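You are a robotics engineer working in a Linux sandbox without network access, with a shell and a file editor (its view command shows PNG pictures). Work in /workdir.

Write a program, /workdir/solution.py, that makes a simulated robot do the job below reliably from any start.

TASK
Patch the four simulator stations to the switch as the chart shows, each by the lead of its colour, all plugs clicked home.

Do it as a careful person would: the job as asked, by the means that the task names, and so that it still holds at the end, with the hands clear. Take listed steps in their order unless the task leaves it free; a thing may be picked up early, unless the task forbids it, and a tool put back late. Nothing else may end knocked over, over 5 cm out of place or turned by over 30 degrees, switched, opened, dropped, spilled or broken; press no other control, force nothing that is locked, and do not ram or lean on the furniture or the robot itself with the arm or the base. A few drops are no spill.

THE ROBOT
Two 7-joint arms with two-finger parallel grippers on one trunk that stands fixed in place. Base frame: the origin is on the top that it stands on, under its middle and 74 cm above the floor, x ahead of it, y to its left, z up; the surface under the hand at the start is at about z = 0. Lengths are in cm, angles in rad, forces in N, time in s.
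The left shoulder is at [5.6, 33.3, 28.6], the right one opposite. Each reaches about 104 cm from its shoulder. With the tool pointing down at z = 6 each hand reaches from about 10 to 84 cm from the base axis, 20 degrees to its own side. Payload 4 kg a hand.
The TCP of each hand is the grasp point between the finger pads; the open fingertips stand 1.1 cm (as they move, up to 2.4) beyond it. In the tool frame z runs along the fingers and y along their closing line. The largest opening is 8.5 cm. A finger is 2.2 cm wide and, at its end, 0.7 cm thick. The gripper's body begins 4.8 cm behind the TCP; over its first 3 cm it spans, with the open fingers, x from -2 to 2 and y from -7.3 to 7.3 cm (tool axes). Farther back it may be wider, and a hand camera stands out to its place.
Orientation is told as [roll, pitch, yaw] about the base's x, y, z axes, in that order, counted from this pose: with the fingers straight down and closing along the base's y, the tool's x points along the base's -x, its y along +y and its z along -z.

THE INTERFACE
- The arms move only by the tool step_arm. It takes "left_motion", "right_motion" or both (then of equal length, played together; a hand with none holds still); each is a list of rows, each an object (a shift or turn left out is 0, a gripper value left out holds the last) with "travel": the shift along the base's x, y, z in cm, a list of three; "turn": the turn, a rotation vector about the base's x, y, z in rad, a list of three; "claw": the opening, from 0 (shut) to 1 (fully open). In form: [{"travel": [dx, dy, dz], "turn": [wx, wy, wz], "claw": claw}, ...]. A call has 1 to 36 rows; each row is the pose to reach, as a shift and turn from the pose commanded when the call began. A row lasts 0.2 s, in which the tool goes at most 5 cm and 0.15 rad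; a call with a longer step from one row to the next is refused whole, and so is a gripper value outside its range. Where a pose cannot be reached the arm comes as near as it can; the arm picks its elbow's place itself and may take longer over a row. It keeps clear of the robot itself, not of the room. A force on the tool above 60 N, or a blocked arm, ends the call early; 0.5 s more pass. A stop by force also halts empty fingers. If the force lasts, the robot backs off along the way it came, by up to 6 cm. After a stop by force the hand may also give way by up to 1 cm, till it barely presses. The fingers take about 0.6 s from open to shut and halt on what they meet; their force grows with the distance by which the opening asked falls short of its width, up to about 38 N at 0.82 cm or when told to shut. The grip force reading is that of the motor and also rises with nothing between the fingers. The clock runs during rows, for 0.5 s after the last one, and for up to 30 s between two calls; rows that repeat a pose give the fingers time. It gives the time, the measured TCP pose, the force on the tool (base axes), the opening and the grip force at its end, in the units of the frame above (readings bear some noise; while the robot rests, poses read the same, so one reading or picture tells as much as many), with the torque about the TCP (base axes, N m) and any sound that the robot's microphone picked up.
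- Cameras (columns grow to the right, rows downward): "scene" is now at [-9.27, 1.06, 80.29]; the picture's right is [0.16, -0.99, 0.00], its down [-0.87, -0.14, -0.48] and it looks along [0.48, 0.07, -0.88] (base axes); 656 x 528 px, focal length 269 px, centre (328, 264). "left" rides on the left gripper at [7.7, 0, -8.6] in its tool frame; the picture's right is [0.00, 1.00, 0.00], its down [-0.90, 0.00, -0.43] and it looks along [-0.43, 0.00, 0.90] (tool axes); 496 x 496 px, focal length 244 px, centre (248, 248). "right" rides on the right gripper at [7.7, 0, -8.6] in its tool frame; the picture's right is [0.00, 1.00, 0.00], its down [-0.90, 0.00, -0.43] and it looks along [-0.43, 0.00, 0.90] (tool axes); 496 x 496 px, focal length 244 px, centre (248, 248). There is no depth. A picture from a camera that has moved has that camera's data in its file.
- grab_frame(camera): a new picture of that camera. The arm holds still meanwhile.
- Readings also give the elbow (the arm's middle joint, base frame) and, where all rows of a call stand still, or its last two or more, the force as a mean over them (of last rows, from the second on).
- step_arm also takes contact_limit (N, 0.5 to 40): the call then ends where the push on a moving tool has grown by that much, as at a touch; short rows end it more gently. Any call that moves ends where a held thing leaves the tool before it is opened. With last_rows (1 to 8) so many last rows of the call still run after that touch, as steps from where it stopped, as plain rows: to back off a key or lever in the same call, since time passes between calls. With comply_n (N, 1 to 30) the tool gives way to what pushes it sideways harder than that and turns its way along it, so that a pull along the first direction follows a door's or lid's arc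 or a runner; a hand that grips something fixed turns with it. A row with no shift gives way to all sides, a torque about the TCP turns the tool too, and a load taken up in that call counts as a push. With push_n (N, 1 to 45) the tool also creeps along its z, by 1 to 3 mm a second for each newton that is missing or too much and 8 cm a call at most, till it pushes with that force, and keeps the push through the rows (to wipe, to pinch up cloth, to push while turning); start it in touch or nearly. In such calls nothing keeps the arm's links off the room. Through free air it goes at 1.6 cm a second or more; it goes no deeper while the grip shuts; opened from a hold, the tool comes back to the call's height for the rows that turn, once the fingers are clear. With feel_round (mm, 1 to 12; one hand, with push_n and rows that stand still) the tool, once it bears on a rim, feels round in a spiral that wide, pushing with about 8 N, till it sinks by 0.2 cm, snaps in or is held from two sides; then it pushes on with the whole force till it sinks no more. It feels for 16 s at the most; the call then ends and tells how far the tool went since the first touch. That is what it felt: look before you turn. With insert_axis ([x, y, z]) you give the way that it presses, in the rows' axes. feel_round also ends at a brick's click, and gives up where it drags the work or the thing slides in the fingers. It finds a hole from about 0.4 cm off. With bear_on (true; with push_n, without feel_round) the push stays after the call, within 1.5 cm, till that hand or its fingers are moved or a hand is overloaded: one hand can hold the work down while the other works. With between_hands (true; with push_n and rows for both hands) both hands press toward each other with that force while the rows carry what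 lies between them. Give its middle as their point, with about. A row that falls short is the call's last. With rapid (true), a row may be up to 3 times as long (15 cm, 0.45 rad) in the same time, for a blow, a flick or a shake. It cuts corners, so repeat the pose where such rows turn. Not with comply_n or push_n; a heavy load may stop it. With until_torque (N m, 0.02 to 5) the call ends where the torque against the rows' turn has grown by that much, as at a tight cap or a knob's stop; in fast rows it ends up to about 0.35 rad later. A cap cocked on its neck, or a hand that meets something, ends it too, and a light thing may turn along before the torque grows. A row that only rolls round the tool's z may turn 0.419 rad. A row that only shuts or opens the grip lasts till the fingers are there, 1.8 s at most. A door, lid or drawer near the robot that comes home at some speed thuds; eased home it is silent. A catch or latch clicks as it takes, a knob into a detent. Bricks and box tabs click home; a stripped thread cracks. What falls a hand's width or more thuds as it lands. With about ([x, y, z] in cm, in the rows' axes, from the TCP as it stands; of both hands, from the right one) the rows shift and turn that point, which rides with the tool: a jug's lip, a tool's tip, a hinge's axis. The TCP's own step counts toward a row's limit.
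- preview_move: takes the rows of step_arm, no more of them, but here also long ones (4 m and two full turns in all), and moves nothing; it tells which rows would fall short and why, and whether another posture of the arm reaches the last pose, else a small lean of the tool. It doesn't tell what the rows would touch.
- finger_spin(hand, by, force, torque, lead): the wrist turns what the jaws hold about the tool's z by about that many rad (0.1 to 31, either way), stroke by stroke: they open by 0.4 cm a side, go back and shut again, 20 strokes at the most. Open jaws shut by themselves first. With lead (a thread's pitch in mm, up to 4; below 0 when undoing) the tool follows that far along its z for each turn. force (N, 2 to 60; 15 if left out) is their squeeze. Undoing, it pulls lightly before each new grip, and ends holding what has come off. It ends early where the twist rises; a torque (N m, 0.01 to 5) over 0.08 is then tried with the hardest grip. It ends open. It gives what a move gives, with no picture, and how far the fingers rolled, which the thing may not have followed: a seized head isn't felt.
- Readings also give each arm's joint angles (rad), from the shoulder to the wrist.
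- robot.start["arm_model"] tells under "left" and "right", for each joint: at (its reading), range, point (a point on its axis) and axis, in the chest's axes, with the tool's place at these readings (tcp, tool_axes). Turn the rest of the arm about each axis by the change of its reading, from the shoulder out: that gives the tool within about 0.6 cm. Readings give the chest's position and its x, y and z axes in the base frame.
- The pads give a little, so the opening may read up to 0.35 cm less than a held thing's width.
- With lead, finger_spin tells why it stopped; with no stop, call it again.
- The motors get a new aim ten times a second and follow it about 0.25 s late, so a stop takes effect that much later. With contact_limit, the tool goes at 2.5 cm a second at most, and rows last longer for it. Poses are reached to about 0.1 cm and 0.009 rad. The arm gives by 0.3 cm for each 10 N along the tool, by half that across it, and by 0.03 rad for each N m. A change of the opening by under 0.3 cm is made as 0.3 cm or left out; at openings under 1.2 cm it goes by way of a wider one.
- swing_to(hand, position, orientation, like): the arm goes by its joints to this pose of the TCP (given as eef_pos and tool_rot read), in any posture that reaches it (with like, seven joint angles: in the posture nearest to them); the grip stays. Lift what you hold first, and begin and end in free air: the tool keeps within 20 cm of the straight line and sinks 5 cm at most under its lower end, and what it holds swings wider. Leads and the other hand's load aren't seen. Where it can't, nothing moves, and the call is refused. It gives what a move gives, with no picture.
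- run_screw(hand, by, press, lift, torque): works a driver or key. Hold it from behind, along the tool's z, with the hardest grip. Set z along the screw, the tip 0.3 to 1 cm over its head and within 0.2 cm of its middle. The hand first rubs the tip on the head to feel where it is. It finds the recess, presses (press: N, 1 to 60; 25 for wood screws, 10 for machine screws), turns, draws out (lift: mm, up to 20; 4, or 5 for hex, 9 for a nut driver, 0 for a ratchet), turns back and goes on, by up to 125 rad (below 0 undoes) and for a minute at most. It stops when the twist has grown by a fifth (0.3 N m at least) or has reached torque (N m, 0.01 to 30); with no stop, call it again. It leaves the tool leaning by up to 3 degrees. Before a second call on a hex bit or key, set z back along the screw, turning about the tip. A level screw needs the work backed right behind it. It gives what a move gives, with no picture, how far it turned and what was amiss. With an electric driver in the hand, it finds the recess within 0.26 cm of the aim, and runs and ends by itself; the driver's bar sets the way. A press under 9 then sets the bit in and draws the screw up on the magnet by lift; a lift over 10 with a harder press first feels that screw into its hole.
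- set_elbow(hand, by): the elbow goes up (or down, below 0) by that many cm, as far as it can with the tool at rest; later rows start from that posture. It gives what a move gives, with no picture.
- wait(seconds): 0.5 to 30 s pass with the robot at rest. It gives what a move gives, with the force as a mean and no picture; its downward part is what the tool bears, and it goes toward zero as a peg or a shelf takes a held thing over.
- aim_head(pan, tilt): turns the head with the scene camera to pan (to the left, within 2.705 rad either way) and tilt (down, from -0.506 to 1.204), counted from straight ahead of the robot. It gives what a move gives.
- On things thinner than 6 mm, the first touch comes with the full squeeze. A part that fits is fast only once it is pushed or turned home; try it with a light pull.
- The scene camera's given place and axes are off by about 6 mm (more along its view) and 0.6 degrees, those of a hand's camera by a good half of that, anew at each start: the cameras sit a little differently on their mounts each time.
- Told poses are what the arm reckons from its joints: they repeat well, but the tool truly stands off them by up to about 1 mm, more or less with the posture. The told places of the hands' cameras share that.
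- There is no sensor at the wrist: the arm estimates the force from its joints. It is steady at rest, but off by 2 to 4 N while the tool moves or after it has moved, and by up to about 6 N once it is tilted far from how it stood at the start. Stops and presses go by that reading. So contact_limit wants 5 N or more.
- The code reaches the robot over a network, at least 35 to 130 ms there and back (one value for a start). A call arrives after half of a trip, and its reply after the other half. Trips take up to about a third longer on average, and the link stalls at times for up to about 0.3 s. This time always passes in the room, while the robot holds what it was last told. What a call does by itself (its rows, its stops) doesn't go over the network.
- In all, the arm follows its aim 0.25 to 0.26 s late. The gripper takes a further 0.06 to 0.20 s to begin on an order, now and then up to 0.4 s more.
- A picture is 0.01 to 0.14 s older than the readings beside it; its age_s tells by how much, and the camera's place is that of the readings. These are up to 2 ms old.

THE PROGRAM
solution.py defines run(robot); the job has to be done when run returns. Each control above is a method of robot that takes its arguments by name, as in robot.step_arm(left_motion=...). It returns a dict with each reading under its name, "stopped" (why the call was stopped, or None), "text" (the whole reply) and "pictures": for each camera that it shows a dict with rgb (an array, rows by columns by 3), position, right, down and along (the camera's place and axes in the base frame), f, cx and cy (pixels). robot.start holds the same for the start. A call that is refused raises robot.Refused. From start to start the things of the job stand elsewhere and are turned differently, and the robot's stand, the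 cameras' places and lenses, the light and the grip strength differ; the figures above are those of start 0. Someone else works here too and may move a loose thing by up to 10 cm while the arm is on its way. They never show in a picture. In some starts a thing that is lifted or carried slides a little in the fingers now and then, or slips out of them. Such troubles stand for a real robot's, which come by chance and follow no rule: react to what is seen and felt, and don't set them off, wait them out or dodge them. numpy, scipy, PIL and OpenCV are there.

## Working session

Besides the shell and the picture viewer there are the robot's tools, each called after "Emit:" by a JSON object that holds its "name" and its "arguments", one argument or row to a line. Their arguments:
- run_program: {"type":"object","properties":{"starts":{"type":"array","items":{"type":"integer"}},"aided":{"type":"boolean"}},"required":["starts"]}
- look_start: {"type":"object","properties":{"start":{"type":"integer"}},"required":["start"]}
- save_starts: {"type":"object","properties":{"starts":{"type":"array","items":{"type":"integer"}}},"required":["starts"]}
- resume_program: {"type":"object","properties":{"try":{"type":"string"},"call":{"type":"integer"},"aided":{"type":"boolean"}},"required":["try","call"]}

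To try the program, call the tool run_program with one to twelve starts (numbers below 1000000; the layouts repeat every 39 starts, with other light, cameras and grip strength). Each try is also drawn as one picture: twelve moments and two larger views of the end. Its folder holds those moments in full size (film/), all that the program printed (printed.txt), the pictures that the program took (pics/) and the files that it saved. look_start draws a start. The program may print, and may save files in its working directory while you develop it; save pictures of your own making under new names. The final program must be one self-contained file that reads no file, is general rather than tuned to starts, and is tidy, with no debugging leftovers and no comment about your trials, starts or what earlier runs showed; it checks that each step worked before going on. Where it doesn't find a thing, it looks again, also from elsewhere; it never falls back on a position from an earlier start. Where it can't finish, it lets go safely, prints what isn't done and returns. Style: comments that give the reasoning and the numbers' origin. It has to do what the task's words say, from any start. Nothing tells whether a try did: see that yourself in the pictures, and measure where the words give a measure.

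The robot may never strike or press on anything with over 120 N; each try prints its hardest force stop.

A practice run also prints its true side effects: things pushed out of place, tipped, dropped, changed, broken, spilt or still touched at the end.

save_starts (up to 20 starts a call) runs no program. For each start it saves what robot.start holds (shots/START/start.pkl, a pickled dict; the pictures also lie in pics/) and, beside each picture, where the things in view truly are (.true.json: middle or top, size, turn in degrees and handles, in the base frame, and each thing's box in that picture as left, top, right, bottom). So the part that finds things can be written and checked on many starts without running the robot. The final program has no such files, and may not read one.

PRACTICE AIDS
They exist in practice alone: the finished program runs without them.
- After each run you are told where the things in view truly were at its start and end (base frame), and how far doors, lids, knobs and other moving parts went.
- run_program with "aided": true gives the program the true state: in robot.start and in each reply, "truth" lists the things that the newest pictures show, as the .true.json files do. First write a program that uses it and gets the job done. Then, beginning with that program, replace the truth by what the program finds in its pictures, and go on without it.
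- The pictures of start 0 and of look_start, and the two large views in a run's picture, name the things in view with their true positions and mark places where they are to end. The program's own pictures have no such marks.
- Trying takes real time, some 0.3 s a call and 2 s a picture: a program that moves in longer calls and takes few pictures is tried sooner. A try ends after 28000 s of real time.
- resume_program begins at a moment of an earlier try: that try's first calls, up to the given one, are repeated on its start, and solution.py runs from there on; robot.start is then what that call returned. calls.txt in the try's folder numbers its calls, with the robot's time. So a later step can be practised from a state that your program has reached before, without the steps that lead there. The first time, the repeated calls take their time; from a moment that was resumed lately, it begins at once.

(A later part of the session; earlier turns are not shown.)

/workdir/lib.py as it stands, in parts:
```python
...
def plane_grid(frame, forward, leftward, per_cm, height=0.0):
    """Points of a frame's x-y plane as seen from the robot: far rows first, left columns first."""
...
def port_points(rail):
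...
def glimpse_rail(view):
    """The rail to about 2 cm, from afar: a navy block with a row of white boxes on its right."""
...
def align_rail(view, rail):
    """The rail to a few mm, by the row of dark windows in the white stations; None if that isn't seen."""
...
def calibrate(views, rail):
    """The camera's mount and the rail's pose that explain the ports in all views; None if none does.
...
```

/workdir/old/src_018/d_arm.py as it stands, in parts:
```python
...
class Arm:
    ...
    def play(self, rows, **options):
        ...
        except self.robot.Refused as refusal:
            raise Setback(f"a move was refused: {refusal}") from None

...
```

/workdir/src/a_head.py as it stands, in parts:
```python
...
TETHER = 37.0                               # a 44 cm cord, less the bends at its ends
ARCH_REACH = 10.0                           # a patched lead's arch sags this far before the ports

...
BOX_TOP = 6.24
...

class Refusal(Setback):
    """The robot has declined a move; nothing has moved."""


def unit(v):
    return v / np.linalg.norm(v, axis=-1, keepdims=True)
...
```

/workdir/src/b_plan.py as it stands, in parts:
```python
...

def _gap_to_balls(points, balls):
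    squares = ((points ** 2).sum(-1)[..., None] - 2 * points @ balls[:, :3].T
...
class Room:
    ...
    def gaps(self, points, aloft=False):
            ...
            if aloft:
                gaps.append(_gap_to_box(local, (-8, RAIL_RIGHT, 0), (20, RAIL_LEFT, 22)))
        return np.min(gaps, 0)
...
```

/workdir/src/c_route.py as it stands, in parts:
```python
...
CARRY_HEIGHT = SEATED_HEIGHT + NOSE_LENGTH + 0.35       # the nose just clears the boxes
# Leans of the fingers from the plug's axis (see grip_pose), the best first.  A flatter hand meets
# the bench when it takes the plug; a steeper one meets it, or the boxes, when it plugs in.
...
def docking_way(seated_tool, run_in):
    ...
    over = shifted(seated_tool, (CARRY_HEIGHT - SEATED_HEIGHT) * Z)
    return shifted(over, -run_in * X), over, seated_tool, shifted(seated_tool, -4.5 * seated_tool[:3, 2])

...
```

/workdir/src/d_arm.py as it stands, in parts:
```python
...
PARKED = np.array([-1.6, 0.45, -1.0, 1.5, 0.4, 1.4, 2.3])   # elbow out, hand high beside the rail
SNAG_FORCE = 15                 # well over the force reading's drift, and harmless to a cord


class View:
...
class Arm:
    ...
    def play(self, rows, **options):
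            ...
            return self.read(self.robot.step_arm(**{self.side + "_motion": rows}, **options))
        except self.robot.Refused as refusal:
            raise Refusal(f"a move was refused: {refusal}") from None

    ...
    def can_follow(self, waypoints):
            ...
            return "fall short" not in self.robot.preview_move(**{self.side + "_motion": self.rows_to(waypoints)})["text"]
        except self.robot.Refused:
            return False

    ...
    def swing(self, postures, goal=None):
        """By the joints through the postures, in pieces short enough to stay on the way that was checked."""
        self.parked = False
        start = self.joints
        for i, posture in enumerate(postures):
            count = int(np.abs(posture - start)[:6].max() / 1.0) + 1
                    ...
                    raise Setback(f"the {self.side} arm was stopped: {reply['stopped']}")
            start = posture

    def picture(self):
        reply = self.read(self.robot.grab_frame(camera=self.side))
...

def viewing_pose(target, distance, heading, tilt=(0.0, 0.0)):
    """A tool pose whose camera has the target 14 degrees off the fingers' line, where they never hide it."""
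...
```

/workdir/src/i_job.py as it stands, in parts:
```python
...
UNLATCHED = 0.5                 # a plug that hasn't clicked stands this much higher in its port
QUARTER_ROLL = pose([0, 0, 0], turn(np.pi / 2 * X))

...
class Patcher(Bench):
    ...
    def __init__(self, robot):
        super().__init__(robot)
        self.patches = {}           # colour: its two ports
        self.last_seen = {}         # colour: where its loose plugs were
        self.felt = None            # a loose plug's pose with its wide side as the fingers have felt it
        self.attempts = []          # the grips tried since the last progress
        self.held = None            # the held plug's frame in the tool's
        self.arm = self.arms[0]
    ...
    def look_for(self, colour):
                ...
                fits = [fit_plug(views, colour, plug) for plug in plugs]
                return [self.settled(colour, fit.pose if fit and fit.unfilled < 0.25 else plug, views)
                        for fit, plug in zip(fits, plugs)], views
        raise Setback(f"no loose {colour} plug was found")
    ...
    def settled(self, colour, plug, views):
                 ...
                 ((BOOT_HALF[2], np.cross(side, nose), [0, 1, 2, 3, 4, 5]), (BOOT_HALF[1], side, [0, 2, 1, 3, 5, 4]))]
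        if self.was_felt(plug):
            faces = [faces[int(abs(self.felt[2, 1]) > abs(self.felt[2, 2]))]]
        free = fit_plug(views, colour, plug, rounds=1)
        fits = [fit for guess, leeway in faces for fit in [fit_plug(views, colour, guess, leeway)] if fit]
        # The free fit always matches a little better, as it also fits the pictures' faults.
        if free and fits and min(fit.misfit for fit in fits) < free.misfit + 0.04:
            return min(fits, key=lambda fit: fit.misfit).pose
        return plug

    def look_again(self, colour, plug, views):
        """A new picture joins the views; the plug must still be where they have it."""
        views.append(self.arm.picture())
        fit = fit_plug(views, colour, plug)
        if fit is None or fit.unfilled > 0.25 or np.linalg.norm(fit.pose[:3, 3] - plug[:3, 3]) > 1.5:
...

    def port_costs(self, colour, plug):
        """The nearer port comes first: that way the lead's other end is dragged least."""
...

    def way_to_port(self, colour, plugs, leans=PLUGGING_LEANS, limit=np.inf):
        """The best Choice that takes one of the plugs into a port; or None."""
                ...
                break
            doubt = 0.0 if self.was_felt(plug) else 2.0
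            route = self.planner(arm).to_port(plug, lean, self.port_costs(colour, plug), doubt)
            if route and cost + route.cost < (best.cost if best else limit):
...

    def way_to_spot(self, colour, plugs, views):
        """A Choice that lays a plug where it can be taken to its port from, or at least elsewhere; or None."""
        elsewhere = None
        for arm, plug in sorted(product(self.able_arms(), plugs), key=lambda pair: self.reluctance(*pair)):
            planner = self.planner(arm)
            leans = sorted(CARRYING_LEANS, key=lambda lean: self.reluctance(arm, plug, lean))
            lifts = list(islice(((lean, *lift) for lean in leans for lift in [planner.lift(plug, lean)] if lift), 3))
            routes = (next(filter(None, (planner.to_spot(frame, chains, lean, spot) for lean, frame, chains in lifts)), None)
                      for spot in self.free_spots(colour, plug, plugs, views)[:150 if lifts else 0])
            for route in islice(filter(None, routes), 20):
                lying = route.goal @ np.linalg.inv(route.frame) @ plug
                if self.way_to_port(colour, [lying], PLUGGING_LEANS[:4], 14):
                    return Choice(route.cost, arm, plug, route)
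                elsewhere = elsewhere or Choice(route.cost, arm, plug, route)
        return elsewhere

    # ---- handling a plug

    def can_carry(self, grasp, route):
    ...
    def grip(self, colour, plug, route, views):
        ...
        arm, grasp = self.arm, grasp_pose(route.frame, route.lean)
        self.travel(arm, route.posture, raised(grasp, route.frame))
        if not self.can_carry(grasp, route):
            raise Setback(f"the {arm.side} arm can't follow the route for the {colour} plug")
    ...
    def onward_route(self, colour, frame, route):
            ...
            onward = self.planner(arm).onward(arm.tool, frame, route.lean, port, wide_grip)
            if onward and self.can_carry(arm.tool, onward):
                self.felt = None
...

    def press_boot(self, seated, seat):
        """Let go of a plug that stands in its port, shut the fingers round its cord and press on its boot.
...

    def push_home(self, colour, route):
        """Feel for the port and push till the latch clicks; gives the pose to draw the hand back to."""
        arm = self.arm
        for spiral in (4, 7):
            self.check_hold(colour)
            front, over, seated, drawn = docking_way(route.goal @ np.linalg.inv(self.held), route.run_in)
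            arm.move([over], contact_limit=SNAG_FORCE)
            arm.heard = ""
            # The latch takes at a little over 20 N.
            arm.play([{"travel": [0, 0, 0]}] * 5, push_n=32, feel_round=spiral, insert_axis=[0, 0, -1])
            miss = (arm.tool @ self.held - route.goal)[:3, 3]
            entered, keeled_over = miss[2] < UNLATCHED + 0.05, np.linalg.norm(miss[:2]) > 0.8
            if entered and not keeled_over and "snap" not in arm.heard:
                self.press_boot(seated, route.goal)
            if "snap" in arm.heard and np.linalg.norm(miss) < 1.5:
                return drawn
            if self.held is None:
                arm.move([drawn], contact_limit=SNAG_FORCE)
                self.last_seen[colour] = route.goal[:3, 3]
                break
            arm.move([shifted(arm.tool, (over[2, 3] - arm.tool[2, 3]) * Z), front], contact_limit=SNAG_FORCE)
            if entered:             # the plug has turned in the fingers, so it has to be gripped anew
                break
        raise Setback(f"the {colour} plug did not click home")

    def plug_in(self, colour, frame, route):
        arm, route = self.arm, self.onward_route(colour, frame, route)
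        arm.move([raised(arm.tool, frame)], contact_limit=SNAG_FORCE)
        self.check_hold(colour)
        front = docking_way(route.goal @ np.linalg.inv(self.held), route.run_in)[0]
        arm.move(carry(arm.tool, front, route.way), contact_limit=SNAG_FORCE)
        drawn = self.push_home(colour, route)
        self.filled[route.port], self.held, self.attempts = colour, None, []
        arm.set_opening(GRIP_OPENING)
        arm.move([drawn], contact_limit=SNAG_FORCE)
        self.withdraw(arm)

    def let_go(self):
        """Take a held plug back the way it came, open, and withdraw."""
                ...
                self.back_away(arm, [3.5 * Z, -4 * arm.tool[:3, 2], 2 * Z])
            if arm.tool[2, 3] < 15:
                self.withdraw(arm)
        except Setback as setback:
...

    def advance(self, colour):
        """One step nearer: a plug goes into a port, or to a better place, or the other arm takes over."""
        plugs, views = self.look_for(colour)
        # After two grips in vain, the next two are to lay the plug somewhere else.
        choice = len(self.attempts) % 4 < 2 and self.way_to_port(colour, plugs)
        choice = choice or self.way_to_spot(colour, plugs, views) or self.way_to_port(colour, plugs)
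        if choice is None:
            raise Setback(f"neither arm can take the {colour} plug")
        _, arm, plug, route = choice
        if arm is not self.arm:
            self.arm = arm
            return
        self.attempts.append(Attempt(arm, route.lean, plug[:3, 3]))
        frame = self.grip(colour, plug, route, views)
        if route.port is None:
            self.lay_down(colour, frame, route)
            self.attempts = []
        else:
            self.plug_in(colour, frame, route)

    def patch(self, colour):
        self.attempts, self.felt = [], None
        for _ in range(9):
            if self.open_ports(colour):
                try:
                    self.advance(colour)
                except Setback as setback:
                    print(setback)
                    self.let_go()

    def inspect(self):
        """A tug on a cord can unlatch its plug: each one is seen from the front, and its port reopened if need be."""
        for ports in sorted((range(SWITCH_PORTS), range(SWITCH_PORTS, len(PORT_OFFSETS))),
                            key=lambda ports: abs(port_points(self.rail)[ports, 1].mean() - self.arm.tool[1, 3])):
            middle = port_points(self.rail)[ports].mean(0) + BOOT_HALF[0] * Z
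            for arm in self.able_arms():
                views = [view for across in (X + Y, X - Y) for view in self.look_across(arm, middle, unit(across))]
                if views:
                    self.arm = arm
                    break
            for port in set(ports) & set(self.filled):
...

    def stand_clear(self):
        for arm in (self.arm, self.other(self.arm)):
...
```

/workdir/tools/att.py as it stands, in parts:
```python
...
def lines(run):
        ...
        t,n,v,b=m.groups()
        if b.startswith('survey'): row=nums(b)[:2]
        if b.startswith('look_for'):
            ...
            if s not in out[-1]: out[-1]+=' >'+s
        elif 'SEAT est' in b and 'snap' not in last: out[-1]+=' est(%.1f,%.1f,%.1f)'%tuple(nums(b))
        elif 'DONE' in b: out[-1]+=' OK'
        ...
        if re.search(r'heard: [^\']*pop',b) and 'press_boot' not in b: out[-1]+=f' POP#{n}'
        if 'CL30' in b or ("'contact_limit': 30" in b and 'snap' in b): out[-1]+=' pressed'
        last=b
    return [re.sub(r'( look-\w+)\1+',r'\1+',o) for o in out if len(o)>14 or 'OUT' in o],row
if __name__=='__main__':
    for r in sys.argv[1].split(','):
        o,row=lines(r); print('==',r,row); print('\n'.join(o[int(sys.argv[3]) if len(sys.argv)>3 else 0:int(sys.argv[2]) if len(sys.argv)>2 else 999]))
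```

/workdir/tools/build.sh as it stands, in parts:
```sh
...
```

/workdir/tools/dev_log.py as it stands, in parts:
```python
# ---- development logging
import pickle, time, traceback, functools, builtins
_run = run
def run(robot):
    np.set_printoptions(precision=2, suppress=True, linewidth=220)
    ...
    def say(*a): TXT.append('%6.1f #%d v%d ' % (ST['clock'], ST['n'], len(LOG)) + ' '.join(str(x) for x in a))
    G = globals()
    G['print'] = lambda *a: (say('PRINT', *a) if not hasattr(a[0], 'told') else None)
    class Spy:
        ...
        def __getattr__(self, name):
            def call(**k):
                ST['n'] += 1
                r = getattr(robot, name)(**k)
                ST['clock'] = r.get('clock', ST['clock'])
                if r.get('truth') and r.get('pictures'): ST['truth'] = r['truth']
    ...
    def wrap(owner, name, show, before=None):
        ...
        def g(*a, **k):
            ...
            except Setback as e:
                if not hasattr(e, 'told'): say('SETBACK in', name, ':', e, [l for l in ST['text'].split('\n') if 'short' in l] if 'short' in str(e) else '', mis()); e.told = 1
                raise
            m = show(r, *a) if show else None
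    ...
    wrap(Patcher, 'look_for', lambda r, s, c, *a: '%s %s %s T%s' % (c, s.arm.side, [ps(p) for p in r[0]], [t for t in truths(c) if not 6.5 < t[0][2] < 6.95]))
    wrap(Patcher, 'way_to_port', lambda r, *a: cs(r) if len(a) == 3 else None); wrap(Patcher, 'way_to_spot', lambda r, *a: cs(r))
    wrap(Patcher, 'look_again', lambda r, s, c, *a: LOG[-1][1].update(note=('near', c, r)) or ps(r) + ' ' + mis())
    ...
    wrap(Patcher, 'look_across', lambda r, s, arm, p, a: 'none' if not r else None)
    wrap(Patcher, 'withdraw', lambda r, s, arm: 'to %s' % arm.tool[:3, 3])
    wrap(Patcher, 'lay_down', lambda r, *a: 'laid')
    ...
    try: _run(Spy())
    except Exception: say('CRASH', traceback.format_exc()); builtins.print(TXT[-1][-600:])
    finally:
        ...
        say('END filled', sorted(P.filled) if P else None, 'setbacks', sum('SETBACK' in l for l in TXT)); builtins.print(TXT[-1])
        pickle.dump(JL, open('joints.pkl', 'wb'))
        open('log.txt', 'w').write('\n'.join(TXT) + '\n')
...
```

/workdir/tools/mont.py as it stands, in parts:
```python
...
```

```bash
cd /workdir; cat > tools/ed.py <<'EOF'
def sub(path, old, new, count=1):
    s=open(path).read(); assert old in s, (path, old[:60]); open(path,'w').write(s.replace(old,new,count))
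def cut(path, start, end, new):
    s=open(path).read(); i=s.index(start); j=s.index(end,i) if end else len(s); open(path,'w').write(s[:i]+new+s[j:])
EOF
cat > src/h_bench.py <<'EOF'

# ---------------------------------------------------------------- getting about the bench

class Bench:
    """What is known of the bench, and the moves through free air."""

    def __init__(self, robot):
        self.robot = robot
        self.arms = [Arm(robot, "right"), Arm(robot, "left")]
        self.rail = None
        self.chart = None
        self.filled = {}            # port: colour of the lead that has clicked into it

    def other(self, arm):
        return self.arms[arm is self.arms[0]]

    def room(self, arm, other_joints=None):
        other = self.other(arm)
        chart = chart_face(self.rail, 6.5, 0.0) if self.chart is None else self.chart       # cautious until measured
        return Room(self.rail if arm.rail is None else arm.rail, chart, self.filled, arm.linkage,
                    other.linkage, other.joints if other_joints is None else other_joints)

    # ---- in and out among the cords

    def level_shifts(self, tool):
        """Ways out from under the leads' arches; rising there, the hand would hook one."""
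        front = (placed(tool, HAND_BALLS[:, :3])[:, 0] + HAND_BALLS[:, 3]).max()
        depth = min(front - self.rail[0, 3] + ARCH_REACH, 15)
        if not self.filled or depth < 2 or tool[2, 3] > ARCH_HEIGHT:
            return []
        return [share * depth * (aside - X) for share in (1, 0.7, 0.4) for aside in (0, 0.3 * Z, 0.4 * Y, -0.4 * Y)]

    @staticmethod
    def rising_shifts(tool, height=18.0):
        rise = min(height - tool[2, 3], 10)
        return [rise * way for way in (Z, Z - 0.6 * X, -tool[:3, 2], Z / 2)] if rise > 2 else []

    def free_ways(self, arm, joints, tool, shifts):
        """(pose, posture) at the end of each straight way that is free, or no tighter than its start."""
        if not len(shifts):
            return []
        room, goals = self.room(arm), shifted(tool, np.array(shifts))
        grace = max(0.15 - room.slack(joints[None])[0], 0)
        postures, slack = room.trace(np.tile(joints, (len(goals), 1)), [goals], grace=grace)
        return list(zip(goals[slack > 0], postures[slack > 0]))

    def back_away(self, arm, shifts):
        """Take the first free one of the ways; where a cord holds the hand back, return and take another."""
        start, tried = arm.tool, []
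        for goal, _ in self.free_ways(arm, arm.joints, start, shifts):
            way = unit(goal[:3, 3] - start[:3, 3])
            if all(way @ other < 0.96 for other in tried):
                if not arm.feels_something([goal], TUG_FORCE):
                    return
                arm.feels_something([start], SNAG_FORCE)
                tried.append(way)

    def withdraw(self, arm, upward=False):
        """Into free air: on the level as the hand came in, or upward where its own cord now lies in that way."""
        back = -arm.tool[:3, 2]
        if upward:
            self.back_away(arm, [far * way for far in (10, 5) for way in (back, unit(back + Z), Z)])
            self.back_away(arm, self.rising_shifts(arm.tool, ARCH_HEIGHT + 4))
        else:
            self.back_away(arm, self.level_shifts(arm.tool) + [6 * back] * (arm.tool[2, 3] < 5))
            self.back_away(arm, self.rising_shifts(arm.tool))

    def travel(self, arm, posture, goal=None):
        """Go to a posture.  A swing feels nothing, so near the cords the hand goes on by guarded, straight moves."""
        room, way_in = self.room(arm), []
        if goal is not None and room.slack(posture[None], aloft=True)[0] < 0:
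            for shifts in (self.level_shifts, self.rising_shifts):
                for outer in self.free_ways(arm, posture, goal, shifts(goal))[:1]:
                    way_in, (goal, posture) = [goal] + way_in, outer
        for variant in range(4):
            way = room.swings(arm.joints, posture, variant)
            if way is not None and arm.swing(way, goal):
                if way_in:
                    arm.move(way_in, contact_limit=SNAG_FORCE)
                return
            if variant % 2:             # the tight place may be where the arm is
                self.back_away(arm, [far * unit(way) for far in (8, 4)
                                     for way in (Z, Z - X, Z + Y, Z - Y, -arm.tool[:3, 2], -X, X, Y, -Y)])
        raise Setback(f"no free way for the {arm.side} arm")

    def park(self, arm):
        """Out of the other arm's way, with the wrist left as it is if that is shorter."""
        if not arm.parked:
            flipped = PARKED * [1, 1, 1, 1, 1, -1, 1] - [0, 0, 0, 0, np.pi, 0, 0]
            options = np.array([PARKED, flipped, flipped + [0, 0, 0, 0, 5.6, 0, 0]])
            options[:, 6] = np.clip(arm.joints[6], -2.6, 2.6)
            self.travel(arm, options[np.argmin(swing_length(arm.joints, options))])
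            arm.parked = True

    # ---- looking

    def is_open(self, points, eye):
        """Could a plug be at these points, and be seen there past the boxes and the mast?"""
        lines = points[:, None] + unit(eye - points)[:, None] * np.arange(0.5, 14, 0.7)[:, None]
        far = points[:, None] + (eye - points)[:, None] * np.linspace(0.1, 1, 10)[:, None]
        off_chart = (points - self.chart[:3, 3]) @ self.chart[:3, 2] > 1.2
        return off_chart & (gap_to_boxes(self.rail, lines).min(1) > 0) & (gap_to_balls(far, Room.MAST).min(1) > 0)

    def view_from(self, arm, goals, costs):
        """A picture from the pose that is best reached high above everything; a list of one, or empty."""
        seeds = np.array([arm.joints, [0.3, 0.6, -0.3, 1.6, 0.2, 1.3, 2.0], [0.3, 0.6, -0.3, 1.6, 0.2, 1.3, -1.0]])
        goals, costs = np.repeat(goals, len(seeds), 0), np.repeat(costs, len(seeds))
        q, found = arm.linkage.solve(goals, np.resize(seeds, (len(goals), 7)))
        slack = self.room(arm, PARKED).slack(q, aloft=True)
        costs = costs + swing_length(arm.joints, q) - 0.5 * np.minimum(slack, 3)
        usable = np.flatnonzero(found & (slack > 0.5))
        for best in usable[np.argsort(costs[usable])][:7:3]:
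            self.park(self.other(arm))
            try:
                self.travel(arm, q[best], goals[best])
            except Setback as setback:
                print(setback)
            else:
                return [arm.picture()]
        return []

    def view_of(self, arm, target, distance, headings, tilt=(0.0, 0.0), apart_from=()):
        """A view of a target, 11 cm or more from some others; the hand may lean by 20 degrees more to get there."""
        leans = [(0, 0), (0.35, 0), (-0.35, 0), (0, 0.35), (0, -0.35)]
        goals = np.array([viewing_pose(target, distance, heading, np.add(tilt, lean))
                          for heading in headings for lean in leans])
        good = np.ones(len(goals), bool)
        for view in apart_from:
            good &= np.linalg.norm(eye_of(goals) - view.camera[:3, 3], axis=1) > 11
        return self.view_from(arm, goals[good], np.tile([0, 1, 1, 1, 1], len(headings))[good])

    def look_at(self, arm, target):
        """Two views of a place, some 15 cm apart; fewer where the arm can't get there."""
        views, headings = [], (0, 0.4, -0.4, 0.8, -0.8)
        for tilt in sorted([(0.24, 0.08), (-0.24, -0.12)], key=lambda tilt: tilt[0] * (arm.tool[1, 3] - target[1])):
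            views += (self.view_of(arm, target, 30, headings, tilt, views)
                      or self.view_of(arm, target, 37, headings, tilt, views))
        return views

    def look_across(self, arm, place, across):
        """A view of a place from 30 degrees or more toward either end of a direction; a list of one, or empty."""
        tilts = [far * np.array([np.cos(angle), np.sin(angle)]) for far in (0.4, 0.65) for angle in np.arange(8) * np.pi / 4]
        goals = np.array([viewing_pose(place, far, heading, tilt)
                          for far in (23, 29) for heading in (0, 0.8, -0.8) for tilt in tilts])
        sights = eye_of(goals) - place
        slants = np.abs(unit(sights) @ across)
        good = (slants > 0.5) & self.is_open(np.tile(place, (len(goals), 1)), place + sights)
        return self.view_from(arm, goals[good], (0.15 * np.linalg.norm(sights, axis=1) - 4 * slants)[good])

    def find_rail(self):
        """The rail's rough place, from the head; if it isn't seen, from other angles."""
        self.rail = glimpse_rail(View(self.robot.start["pictures"]["scene"]))
        for pan in (0.2, 0.7, -0.4):
            if self.rail is None:
                self.robot.aim_head(pan=pan, tilt=1.0)
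                self.rail = glimpse_rail(View(self.robot.grab_frame(camera="scene")["pictures"]["scene"]))
        if self.rail is None:
            raise Setback("the switch was not found")

    def survey(self, arm):
        """Measure the rail with this arm's camera, and that camera's mount with it; gives the views."""
        stations, middle, switch = placed(self.rail, [(0, y, BOX_TOP) for y in (-13, -5, 5)])
        sights = [(middle, 25, (0, 0.2, -0.2)), (stations, 21, (0.75, 0.6)), (switch, 21, (-0.75, -0.6))]
        for distance in (0, 3, 7):
            views = []
            for target, far, headings in sights:
                views += (self.view_of(arm, target, far + distance, headings)
                          or self.view_of(arm, middle, far + distance + 4, headings))
            rail = align_rail(views[0], self.rail) if len(views) > 1 else None
            found = rail is not None and calibrate(views, rail)
            if found:
                arm.mount, arm.rail = found
                self.rail = arm.rail
                return views
        raise Setback(f"the {arm.side} camera could not measure the ports")

    def study_chart(self, arm, views):
        """Where the chart stands, and {colour: its two ports}; more views are added until it is legible."""
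        for y, height, far in ((-12, 15, 27), (-2, 15, 27), (-20, 13, 25), (6, 13, 25), (-8, 16, 34), (-8, 10, 24)):
            target = placed(self.rail, [9 + CHART_SLOPE * height, y, height])
            views = views + self.view_of(arm, target, far, (0, 0.2, -0.2), (0, -0.4))
            chart = locate_chart(views, arm.rail) if len(views) > 4 else None
            patches = chart is not None and read_chart(chart_rows(views, chart), port_labels(views, arm.rail))
            if patches:
                self.chart = chart
                return patches
        raise Setback("the chart could not be read")
EOF
PYTHONPATH=tools python - <<'EOF'
from ed import *
sub('src/a_head.py','''ARCH_REACH = 10.0                           # a patched lead's arch sags this far before the ports''','''ARCH_REACH, ARCH_HEIGHT = 10.0, 22.0        # a patched lead's arch sags this far before the ports, and stands this high''')
sub('src/a_head.py','''

class Refusal(Setback):
    """The robot has declined a move; nothing has moved."""
''','')
p='src/b_plan.py'
sub(p,'_gap_to_balls','gap_to_balls',99)
sub(p,'(20, RAIL_LEFT, 22)','(20, RAIL_LEFT, ARCH_HEIGHT)')
p='src/d_arm.py'
sub(p,'raise Refusal(f"a move was','raise Setback(f"a move was')
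sub(p,'''harmless to a cord
''','''harmless to a cord
TUG_FORCE = 11                  # a cord pulled harder than this can unlatch its plug
''')
sub(p,'''in pieces short enough to stay on the way that was checked."""''','''in pieces short enough to stay on the way that was checked.

        Tells whether the robot has made all the pieces; it may know of no way for one.
        """''')
sub(p,'''                except self.robot.Refused as refusal:
                    raise Refusal(f"a swing was refused: {refusal}") from None''','''                except self.robot.Refused:
                    return False''')
sub(p,'''            start = posture
''','''            start = posture
        return True
''')
sub(p,'''def viewing_pose(''','''def eye_of(tools):
    return tools[..., :3, :3] @ CAMERA_IN_TOOL + tools[..., :3, 3]


def viewing_pose(''')

p='src/i_job.py'
sub(p,'''QUARTER_ROLL =''','''DETOUR_COST = 9.0               # of laying a plug elsewhere before it is plugged in
QUARTER_ROLL =''')
sub(p,'''# colour: its two ports
''','''# colour: its two ports, leads and ports in the order to be patched
''')
sub(p,'''        self.held = None            # the held''','''        self.moves = Counter()      # colour: how often its next plug has been laid elsewhere
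        self.held = None            # the held''')
sub(p,'''                return [self.settled(colour, fit.pose if fit and fit.unfilled < 0.25 else plug, views)
                        for fit, plug in zip(fits, plugs)], views''','''                plugs = [fit.pose if fit and fit.unfilled < 0.25 else plug for fit, plug in zip(fits, plugs)]
                return [self.settled(colour, plug, showing(views, colour, plug)) for plug in plugs], views''')
cut(p,'''        if self.was_felt(plug):
            faces''','    def look_again','''        if self.was_felt(plug):
            faces = [faces[int(abs(self.felt[2, 1]) > abs(self.felt[2, 2]))]]
        elif len(self.open_ports(colour)) == 2 and not self.moves[colour]:
            faces = faces[:1]           # only a cord's twist rolls a plug onto its narrow face
        free = fit_plug(views, colour, plug, rounds=1)
        fits = [fit for guess, leeway in faces for fit in [fit_plug(views, colour, guess, leeway)] if fit]
        # The free fit always matches a little better, as it also fits the pictures' faults.
        if free and fits and min(fit.misfit for fit in fits) < free.misfit + 0.04:
            return min(fits, key=lambda fit: fit.misfit).pose
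        return plug

''')
sub(p,'''        views.append(self.arm.picture())
        fit = fit_plug''','''        view = self.arm.picture()
        if not self.is_open(plug[None, :3, 3], view.camera[:3, 3])[0]:
            return plug
        views.append(view)
        fit = fit_plug''')
cut(p,'    def port_costs','    def way_to_port','''    def port_costs(self, colour):
        return dict(zip(self.open_ports(colour), (0.0, 5.0)))

''')
sub(p,'self.port_costs(colour, plug), doubt','self.port_costs(colour), doubt')
sub(p,'''            doubt = 0.0 if self.was_felt(plug) else 2.0''','''            doubt = 0.0 if self.was_felt(plug) or len(self.open_ports(colour)) == 2 else 2.0''')
cut(p,'    def way_to_spot','    # ---- handling','''    def way_to_spot(self, colour, plugs, views):
        """A Choice that lays a plug elsewhere, at the cost of taking it to its port from there; or None."""
        choices, hopeless = [], 2 * AWKWARD_COST
        for arm, plug in sorted(product(self.able_arms(), plugs), key=lambda pair: self.reluctance(*pair)):
            planner = self.planner(arm)
            leans = sorted(CARRYING_LEANS, key=lambda lean: self.reluctance(arm, plug, lean))
            lifts = list(islice(((lean, *lift) for lean in leans for lift in [planner.lift(plug, lean)] if lift), 3))
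            routes = (next(filter(None, (planner.to_spot(frame, chains, lean, spot) for lean, frame, chains in lifts)), None)
                      for spot in self.free_spots(colour, plug, plugs, views)[:150 if lifts else 0])
            for route in islice(filter(None, routes), 20):
                lying = route.goal @ np.linalg.inv(route.frame) @ plug
                onward = self.way_to_port(colour, [lying], PLUGGING_LEANS[:4] if choices else PLUGGING_LEANS, hopeless)
                choices.append(Choice(onward.cost if onward else hopeless, arm, plug, route))
                if onward and not onward.route.awkward:
                    return choices[-1]
        return min(choices, key=lambda choice: choice.cost, default=None)

''')
sub(p,'''        self.travel(arm, route.posture, raised(grasp, route.frame))
''','''        views = showing(views, colour, plug)
        self.travel(arm, route.posture, raised(grasp, route.frame))
''')
sub(p,'''            if onward and self.can_carry(arm.tool, onward):''','''            if onward and onward.awkward <= route.awkward and self.can_carry(arm.tool, onward):''')
cut(p,'    def press_boot','    def let_go','''    def push_home(self, colour, route):
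        """Feel for the port and push till the latch clicks."""
        arm = self.arm
        for spiral in (4, 7):
            self.check_hold(colour)
            front, over = docking_way(route.goal @ np.linalg.inv(self.held), route.run_in)[:2]
            arm.move([over], contact_limit=SNAG_FORCE)
            latches = arm.latches
            # Feeling, the hand turns with the torque on it; so it only pushes gently then, as far as the latch.
            arm.play([{"travel": [0, 0, 0]}] * 5, push_n=10, feel_round=spiral, insert_axis=[0, 0, -1])
            miss = (arm.tool @ self.held - route.goal)[:3, 3]
            entered = miss[2] < (UNLATCHED + NOSE_LENGTH) / 2 and np.linalg.norm(miss[:2]) < 0.8
            if entered:
                arm.press_down(latches)
                if arm.latches > latches:
                    return
            arm.move([shifted(arm.tool, (over[2, 3] - arm.tool[2, 3]) * Z), front], contact_limit=SNAG_FORCE)
            if entered:             # the plug has turned or slid in the fingers, so it has to be gripped anew
                break
        raise Setback(f"the {colour} plug did not click home")

    def plug_in(self, colour, frame, route):
        arm, route = self.arm, self.onward_route(colour, frame, route)
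        arm.move([raised(arm.tool, frame)], contact_limit=SNAG_FORCE)
        self.check_hold(colour)
        front = docking_way(route.goal @ np.linalg.inv(self.held), route.run_in)[0]
        arm.move(carry(arm.tool, front, route.way), contact_limit=SNAG_FORCE)
        self.push_home(colour, route)
        self.filled[route.port], self.held = colour, None
        arm.set_opening(GRIP_OPENING)
        self.back_away(arm, [-DRAW_BACK * arm.tool[:3, 2], DRAW_BACK * Z])
        self.withdraw(arm, upward=route.goal[:3, 2] @ self.rail[:3, 0] > -0.5)

''')
sub(p,'''            if arm.tool[2, 3] < 15:
                self.withdraw(arm)''','''            self.withdraw(arm)''')
cut(p,'    def advance','    def stand_clear','''    def advance(self, colour):
        """One step nearer: a plug goes into a port, or to a better place, or the other arm takes over."""
        plugs, views = self.look_for(colour)
        choice = self.way_to_port(colour, plugs)
        detour = DETOUR_COST * (1 + 0.5 * self.moves[colour])
        if choice is None or choice.cost > detour + 5:
            other = self.way_to_spot(colour, plugs, views)
            if other and (choice is None or other.cost + detour < choice.cost):
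                choice = other
        if choice is None:
            raise Setback(f"neither arm can take the {colour} plug")
        _, arm, plug, route = choice
        if arm is not self.arm:
            self.arm = arm
            return
        self.attempts.append(Attempt(arm, route.lean, plug[:3, 3]))
        frame = self.grip(colour, plug, route, views)
        if route.port is None:
            self.lay_down(colour, frame, route)
            self.moves[colour] += 1
        else:
            self.plug_in(colour, frame, route)
            self.attempts, self.moves[colour] = [], 0

    def latch_is_missing(self):
        return sum(arm.latches for arm in self.arms) < len(self.filled)

    def reopen(self, port):
        colour = self.filled.pop(port)
        self.last_seen[colour] = port_points(self.rail)[port] * [1, 1, 0] - 8 * X
        print(f"the {colour} plug has come out of its port")

    def inspect(self):
        """A tug on a cord can unlatch its plug: every filled port is looked at, and reopened if need be."""
        heights, groups = {}, (range(SWITCH_PORTS), range(SWITCH_PORTS, len(PORT_OFFSETS)))
        for ports in sorted(groups, key=lambda ports: abs(port_points(self.rail)[ports, 1].mean() - self.arm.tool[1, 3])):
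            middle, ports = port_points(self.rail)[ports].mean(0), set(ports) & set(self.filled)
            for arm in self.able_arms() if ports else ():
                views = self.look_at(arm, middle) + self.look_across(arm, middle, X)
                if views:
                    self.arm = arm
                    break
            for port in ports:
                colour, seat = self.filled[port], seat_poses(self.arm.rail, port, True)[0]
                # Other cords may hide a plug in one view; an empty port lacks the colour in all.
                shares = [unfilled_share(view, colour, seat) for view in views]
                if min((share for share in shares if share is not None), default=0) > 0.5:
                    self.reopen(port)
                elif showing(views, colour, seat):
                    heights[port] = self.in_port(colour, port, showing(views, colour, seat)).pose[2, 3]
        if self.latch_is_missing() and heights:         # then a plug still stands in its port, a little higher
            self.reopen(max(heights, key=heights.get))

    def arrange(self, patches, views):
        """The order of the leads and of their ports.

        A lead's near port comes first, so that its other end is dragged least.  The cord's twist
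        mostly rolls that end onto its side, and then the hand has to lean on along the row to plug
        it in: the leads go in the order that keeps the ports on that side empty.
        """
        grid = plane_grid(self.rail, (-28, -5), (-50, 40), 2)
        for colour, ports in patches.items():
            seen = sum(view.sample(grid, view.colours[colour]) > COLOURED for view in views) + 1e-6
            place = self.last_seen[colour] = np.average(grid.reshape(-1, 3), 0, seen.ravel())
            patches[colour] = sorted(ports, key=lambda port: np.linalg.norm(port_points(self.rail)[port] - place))

        def blocked(order):
            ports = [port for colour in order for port in patches[colour]]
            return sum(any((earlier - ports[i]) * (ports[i] - ports[i - 1]) > 0 for earlier in ports[:i])
                       for i in range(1, len(ports), 2))

        return {colour: patches[colour] for colour in min(permutations(patches), key=blocked)}

    def measure(self):
        """Each arm measures the ports while they are still open; the first that can also reads the chart."""
        self.find_rail()
        for arm in self.arms:
            arm.set_opening(GRIP_OPENING)
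        middle, views, patches = port_points(self.rail).mean(0), [], None
        for arm in sorted(self.arms, key=lambda arm: np.linalg.norm(arm.linkage.points[1] - middle)):
            try:
                own_views, self.arm = self.survey(arm), arm
                views += own_views
                patches = patches or self.study_chart(arm, own_views)
            except Setback as setback:
                print(setback)
        if not patches:
            raise Setback("the chart has not been read")
        self.patches = self.arrange(patches, views)

    def patch_all(self):
        self.measure()
        steps, inspected = Counter(), False
        for _ in range(70):
            # A lead that gives trouble waits while the others have their turn.
            colour = min(filter(self.open_ports, self.patches), key=lambda name: steps[name] // 10, default=None)
            if colour is None and inspected:
                return
            try:
                if (colour is None or self.latch_is_missing()) and not inspected:
                    self.inspect()
                    inspected = True
                else:
                    steps[colour], inspected = steps[colour] + 1, False
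                    self.advance(colour)
            except Setback as setback:
                print(setback)
                self.let_go()

''')
p='src/c_route.py'
sub(p,'shifted(seated_tool, -4.5 * seated_tool[:3, 2])','shifted(seated_tool, -DRAW_BACK * seated_tool[:3, 2])')
sub(p,'''# Leans of the fingers''','''DRAW_BACK = 4.5                                         # takes the fingers off a seated plug and its cord
# Leans of the fingers''')
EOF
grep -n "aim\b\|\.aim(\|best_reach\|heard" src/*.py tools/dev_log.py | grep -v aim_head | cut -c1-140
```

```text
src/d_arm.py:77:        self.latches = 0            # snaps heard during its calls, less pops: a latch takes with one and lets go with the o
src/d_arm.py:87:                            for line in reply["text"].splitlines() if line.startswith("heard"))
tools/dev_log.py:19:                heard = [l for l in r['text'].split('\n') if 'heard' in l or 'first touch' in l]
tools/dev_log.py:20:                if r.get('stopped') or heard:
tools/dev_log.py:22:                    say('   ', name, {a: b for a, b in k.items() if 'motion' not in a and a not in ('position','orientat
tools/dev_log.py:67:    wrap(Patcher, 'press_boot', lambda r, s, *a: 'heard [%s]' % s.arm.heard)
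```

```bash
cd /workdir; PYTHONPATH=tools python - <<'EOF'
from ed import *
p='src/h_bench.py'
sub(p,' + [6 * back] * (arm.tool[2, 3] < 5))',')')
sub(p,'''        back = -arm.tool[:3, 2]
        if upward:
''','''        if upward:
            back = -arm.tool[:3, 2]
''')
sub(p,'''a list of one, or empty."""
        seeds =''','''a list of one, or empty."""
        if not len(goals):
            return []
        seeds =''')
p='tools/dev_log.py'
sub(p,'''                r = getattr(robot, name)(**k)
''','''                try: r = getattr(robot, name)(**k)
                except robot.Refused as e:
                    say('REFUSAL', name, k.get('hand'), str(e)[:60], 'from', JL and JL[-1][2].get(k.get('hand')), 'like', np.array(k.get('like', 0)).round(3).tolist()); raise
''')
sub(p,"""    wrap(Patcher, 'press_boot', lambda r, s, *a: 'heard [%s]' % s.arm.heard)
""","""    wrap(Arm, 'press_down', lambda r, a, n: 'snap' if a.latches > n else 'NOSNAP F%s' % a.force)
    wrap(Patcher, 'arrange', lambda r, s, *a: str(r) + str(s.last_seen))
    wrap(Patcher, 'travel', None, lambda s, arm, q, goal=None: ST.update(travel=dict(side=arm.side, a=arm.joints, b=q, goal=goal, rail=s.rail, chart=s.chart, filled=dict(s.filled), other=s.other(arm).joints)))
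    wrap(Patcher, 'inspect', lambda r, s: 'filled %s latches %d' % (sorted(s.filled), sum(a.latches for a in s.arms)))
    wrap(G, 'unfilled_share', lambda r, v, c, p: '%s %s %s' % (c, p[:2, 3], r and round(r, 2)) if sys._getframe(2).f_code.co_name == 'inspect' or sys._getframe(3).f_code.co_name == 'inspect' and sys._getframe(2).f_code.co_name != 'showing' else None)
""")
sub(p,"import pickle, time,","import sys, pickle, time,")
sub(p,"; e.told = 1\n","; e.told = 1; 'no free way' in str(e) and STUCK.append(ST['travel'])\n")
sub(p,"    G = globals()\n","    G = globals(); STUCK = []\n")
sub(p,"        pickle.dump(JL,","        pickle.dump(STUCK, open('stuck.pkl', 'wb'))\n        pickle.dump(JL,")
sub(p,"if r.get('stopped') or heard:","if r.get('stopped') or heard:")
sub(p,"wrap(Patcher, 'withdraw', lambda r, s, arm: ","wrap(Patcher, 'withdraw', lambda r, s, arm, *a: ")
sub(p,"cs(r) if len(a) == 3 else None","cs(r) if len(a) == 3 else None")
p='tools/att.py'
sub(p,"""        if b.startswith('survey')""","""        if b.startswith('way_to_spot') and 'none' not in b[:20] and out and ' h' in out[-1]: out[-1]+=' |'
        if b.startswith('REFUSAL') and out: out[-1]+=' ref'
        if b.startswith('press_down NOSNAP'): out[-1]+=' NOSNAP'
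        if b.startswith('inspect'): out.append(f'{t:>4} v{v} '+b[:60])
        if b.startswith('step_arm') and "'contact_limit': 11" in b and 'stopped' in b and out: out[-1]+=' tug'
        if b.startswith('survey')""")
sub(p,"elif 'SEAT est' in b and 'snap' not in last:","elif 'SEAT est' in b and (abs(nums(b)[2]-.55)>.3 or np.hypot(*nums(b)[:2])>.35):")
sub(p,"""        if 'CL30' in b or ("'contact_limit': 30" in b and 'snap' in b): out[-1]+=' pressed'\n""","")
sub(p,"""for r in sys.argv[1].split(','):""","""import glob,os
    for r in [os.path.basename(d) for a in sys.argv[1].split(',') for d in sorted(glob.glob(f'/workdir/runs/{a}'+('_*' if '_' not in a else '')))]:""")
EOF
tools/build.sh tools/dev_log.py; python -m pyflakes lib.py 2>/dev/null | head; cat tools/t25.py | head -40
```

```text
from vw import *
from test_plan import setup, room
from t23w import why
for run,n,side in (('018_start5',160,'left'),('018_start5',163,'left'),('018_start5',167,'left'),('018_start5',380,'left')):
    s=int(run.split('start')[1]); JL={k:j for k,_,j in pickle.load(open(f'/workdir/runs/{run}/joints.pkl','rb')) if j['left']}
    st,rail,L,_=setup(s); q=np.array(JL[max(k for k in JL if k<=n)][side])[None]; R=room(rail,L,side,[0,2,5,6])
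    T=L[side].forward(q)[0][0]; print(n,q[0],T[:3,3],T[:3,2],R.slack(q),R.slack(q,True),why(R,q),L[side].balls(q)[0,:HAND_AND_WRIST,0].min(),JL[max(k for k in JL if k<=n)]['right'])
```

```bash
cd /workdir; PYTHONPATH=tools python - <<'EOF'
from ed import *
p='tools/dev_log.py'
sub(p,"                ST['n'] += 1\n","                ST['n'] += 1\n                if ST['clock'] > CAP: raise TimeoutError('cap')\n")
sub(p,"_run = run\n","_run = run; CAP = 1250\n")
sub(p,"    except Exception: say('CRASH'","    except TimeoutError: say('CAP')\n    except Exception: say('CRASH'")
EOF
tools/build.sh tools/dev_log.py; cat > tools/t31.py <<'EOF'
# offline smoke test of arrange / planner on logged views
from vw import *
import lib
from lib import *
from test_plan import setup
s=int(sys.argv[1]); st,rail,L,plugs=setup(s)
class R: start=st; Refused=Exception
st['text']=''
P=Patcher(R()); P.rail=rail; P.chart=chart_face(rail,8.5,0)
for a in P.arms: a.rail=rail
V=views(f'018_start{s}')[:6]
P.patches=P.arrange({'yellow':(0,6),'purple':(1,8),'red':(2,5),'green':(4,7)},V); print(P.patches,P.last_seen)
import time
for c in P.patches:
    t=time.time(); ps=[p for k,p in plugs if k==c]; C=P.way_to_port(c,ps); 
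    print(c,C and (C.arm.side,round(C.cost,1),C.route.port,np.degrees(C.route.lean),C.route.goal[:2,2].round(),C.route.awkward),time.time()-t)
    for p in P.patches[c]: P.filled[p]=c
EOF
cd tools; for s in 0 5 17 31; do python t31.py $s; done
```

```text
{'red': [2, 5], 'green': [4, 7], 'purple': [8, 1], 'yellow': [6, 0]} {'yellow': array([32.84, -9.38,  0.  ]), 'purple': array([30.36, -5.98,  0.  ]), 'red': array([33.07, 20.22,  0.  ]), 'green': array([24.69, 14.95,  0.  ])}
red ('right', np.float64(6.0), 2, np.float64(-62.0), array([-1.,  0.]), False) 1.362248420715332
green ('right', np.float64(5.4), 4, np.float64(62.0), array([-1.,  0.]), False) 2.660672903060913
purple ('left', np.float64(5.5), 8, np.float64(62.0), array([-1.,  0.]), False) 4.703202724456787
yellow ('right', np.float64(6.9), 6, np.float64(70.0), array([-1.,  0.]), False) 2.2288968563079834
{'red': [2, 5], 'green': [4, 7], 'purple': [8, 1], 'yellow': [6, 0]} {'yellow': array([25.57, -0.04,  0.  ]), 'purple': array([26.11, -7.79,  0.  ]), 'red': array([27.68, 21.26,  0.  ]), 'green': array([19.82, 23.48,  0.  ])}
red ('right', np.float64(5.5), 2, np.float64(70.0), array([-1.,  0.]), False) 0.24341869354248047
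green ('right', np.float64(3.8), 4, np.float64(70.0), array([-1.,  0.]), False) 0.3072547912597656
purple ('left', np.float64(6.6), 8, np.float64(54.0), array([-1.,  0.]), False) 1.1882498264312744
yellow ('right', np.float64(7.2), 6, np.float64(54.0), array([-1.,  0.]), False) 1.2991399765014648
{'red': [2, 5], 'green': [4, 7], 'purple': [8, 1], 'yellow': [6, 0]} {'yellow': array([21.34, -5.71,  0.  ]), 'purple': array([14.31, -1.22,  0.  ]), 'red': array([22.64, 22.06,  0.  ]), 'green': array([17.59, 32.12,  0.  ])}
red ('right', np.float64(6.4), 2, np.float64(70.0), array([-1.,  0.]), False) 0.46709275245666504
green ('right', np.float64(9.9), 4, np.float64(70.0), array([-1.,  0.]), False) 1.2999467849731445
purple ('left', np.float64(6.9), 8, np.float64(46.0), array([-1.,  0.]), False) 1.4932796955108643
yellow ('left', np.float64(9.4), 6, np.float64(38.0), array([-1.,  0.]), False) 0.598238468170166
{'red': [2, 5], 'green': [4, 7], 'purple': [8, 1], 'yellow': [6, 0]} {'yellow': array([32.87, 22.75,  0.  ]), 'purple': array([23.6 , 29.45,  0.  ]), 'red': array([32.33, 52.3 ,  0.  ]), 'green': array([22.29, 46.99,  0.  ])}
red ('left', np.float64(12.2), 2, np.float64(29.999999999999996), array([1., 0.]), False) 1.1156046390533447
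green ('left', np.float64(22.4), 4, np.float64(29.999999999999996), array([1., 0.]), True) 0.45929455757141113
purple ('right', np.float64(3.6), 8, np.float64(38.0), array([-1.,  0.]), False) 0.7659928798675537
yellow ('right', np.float64(7.6), 6, np.float64(38.0), array([-1.,  0.]), False) 1.9436712265014648
```

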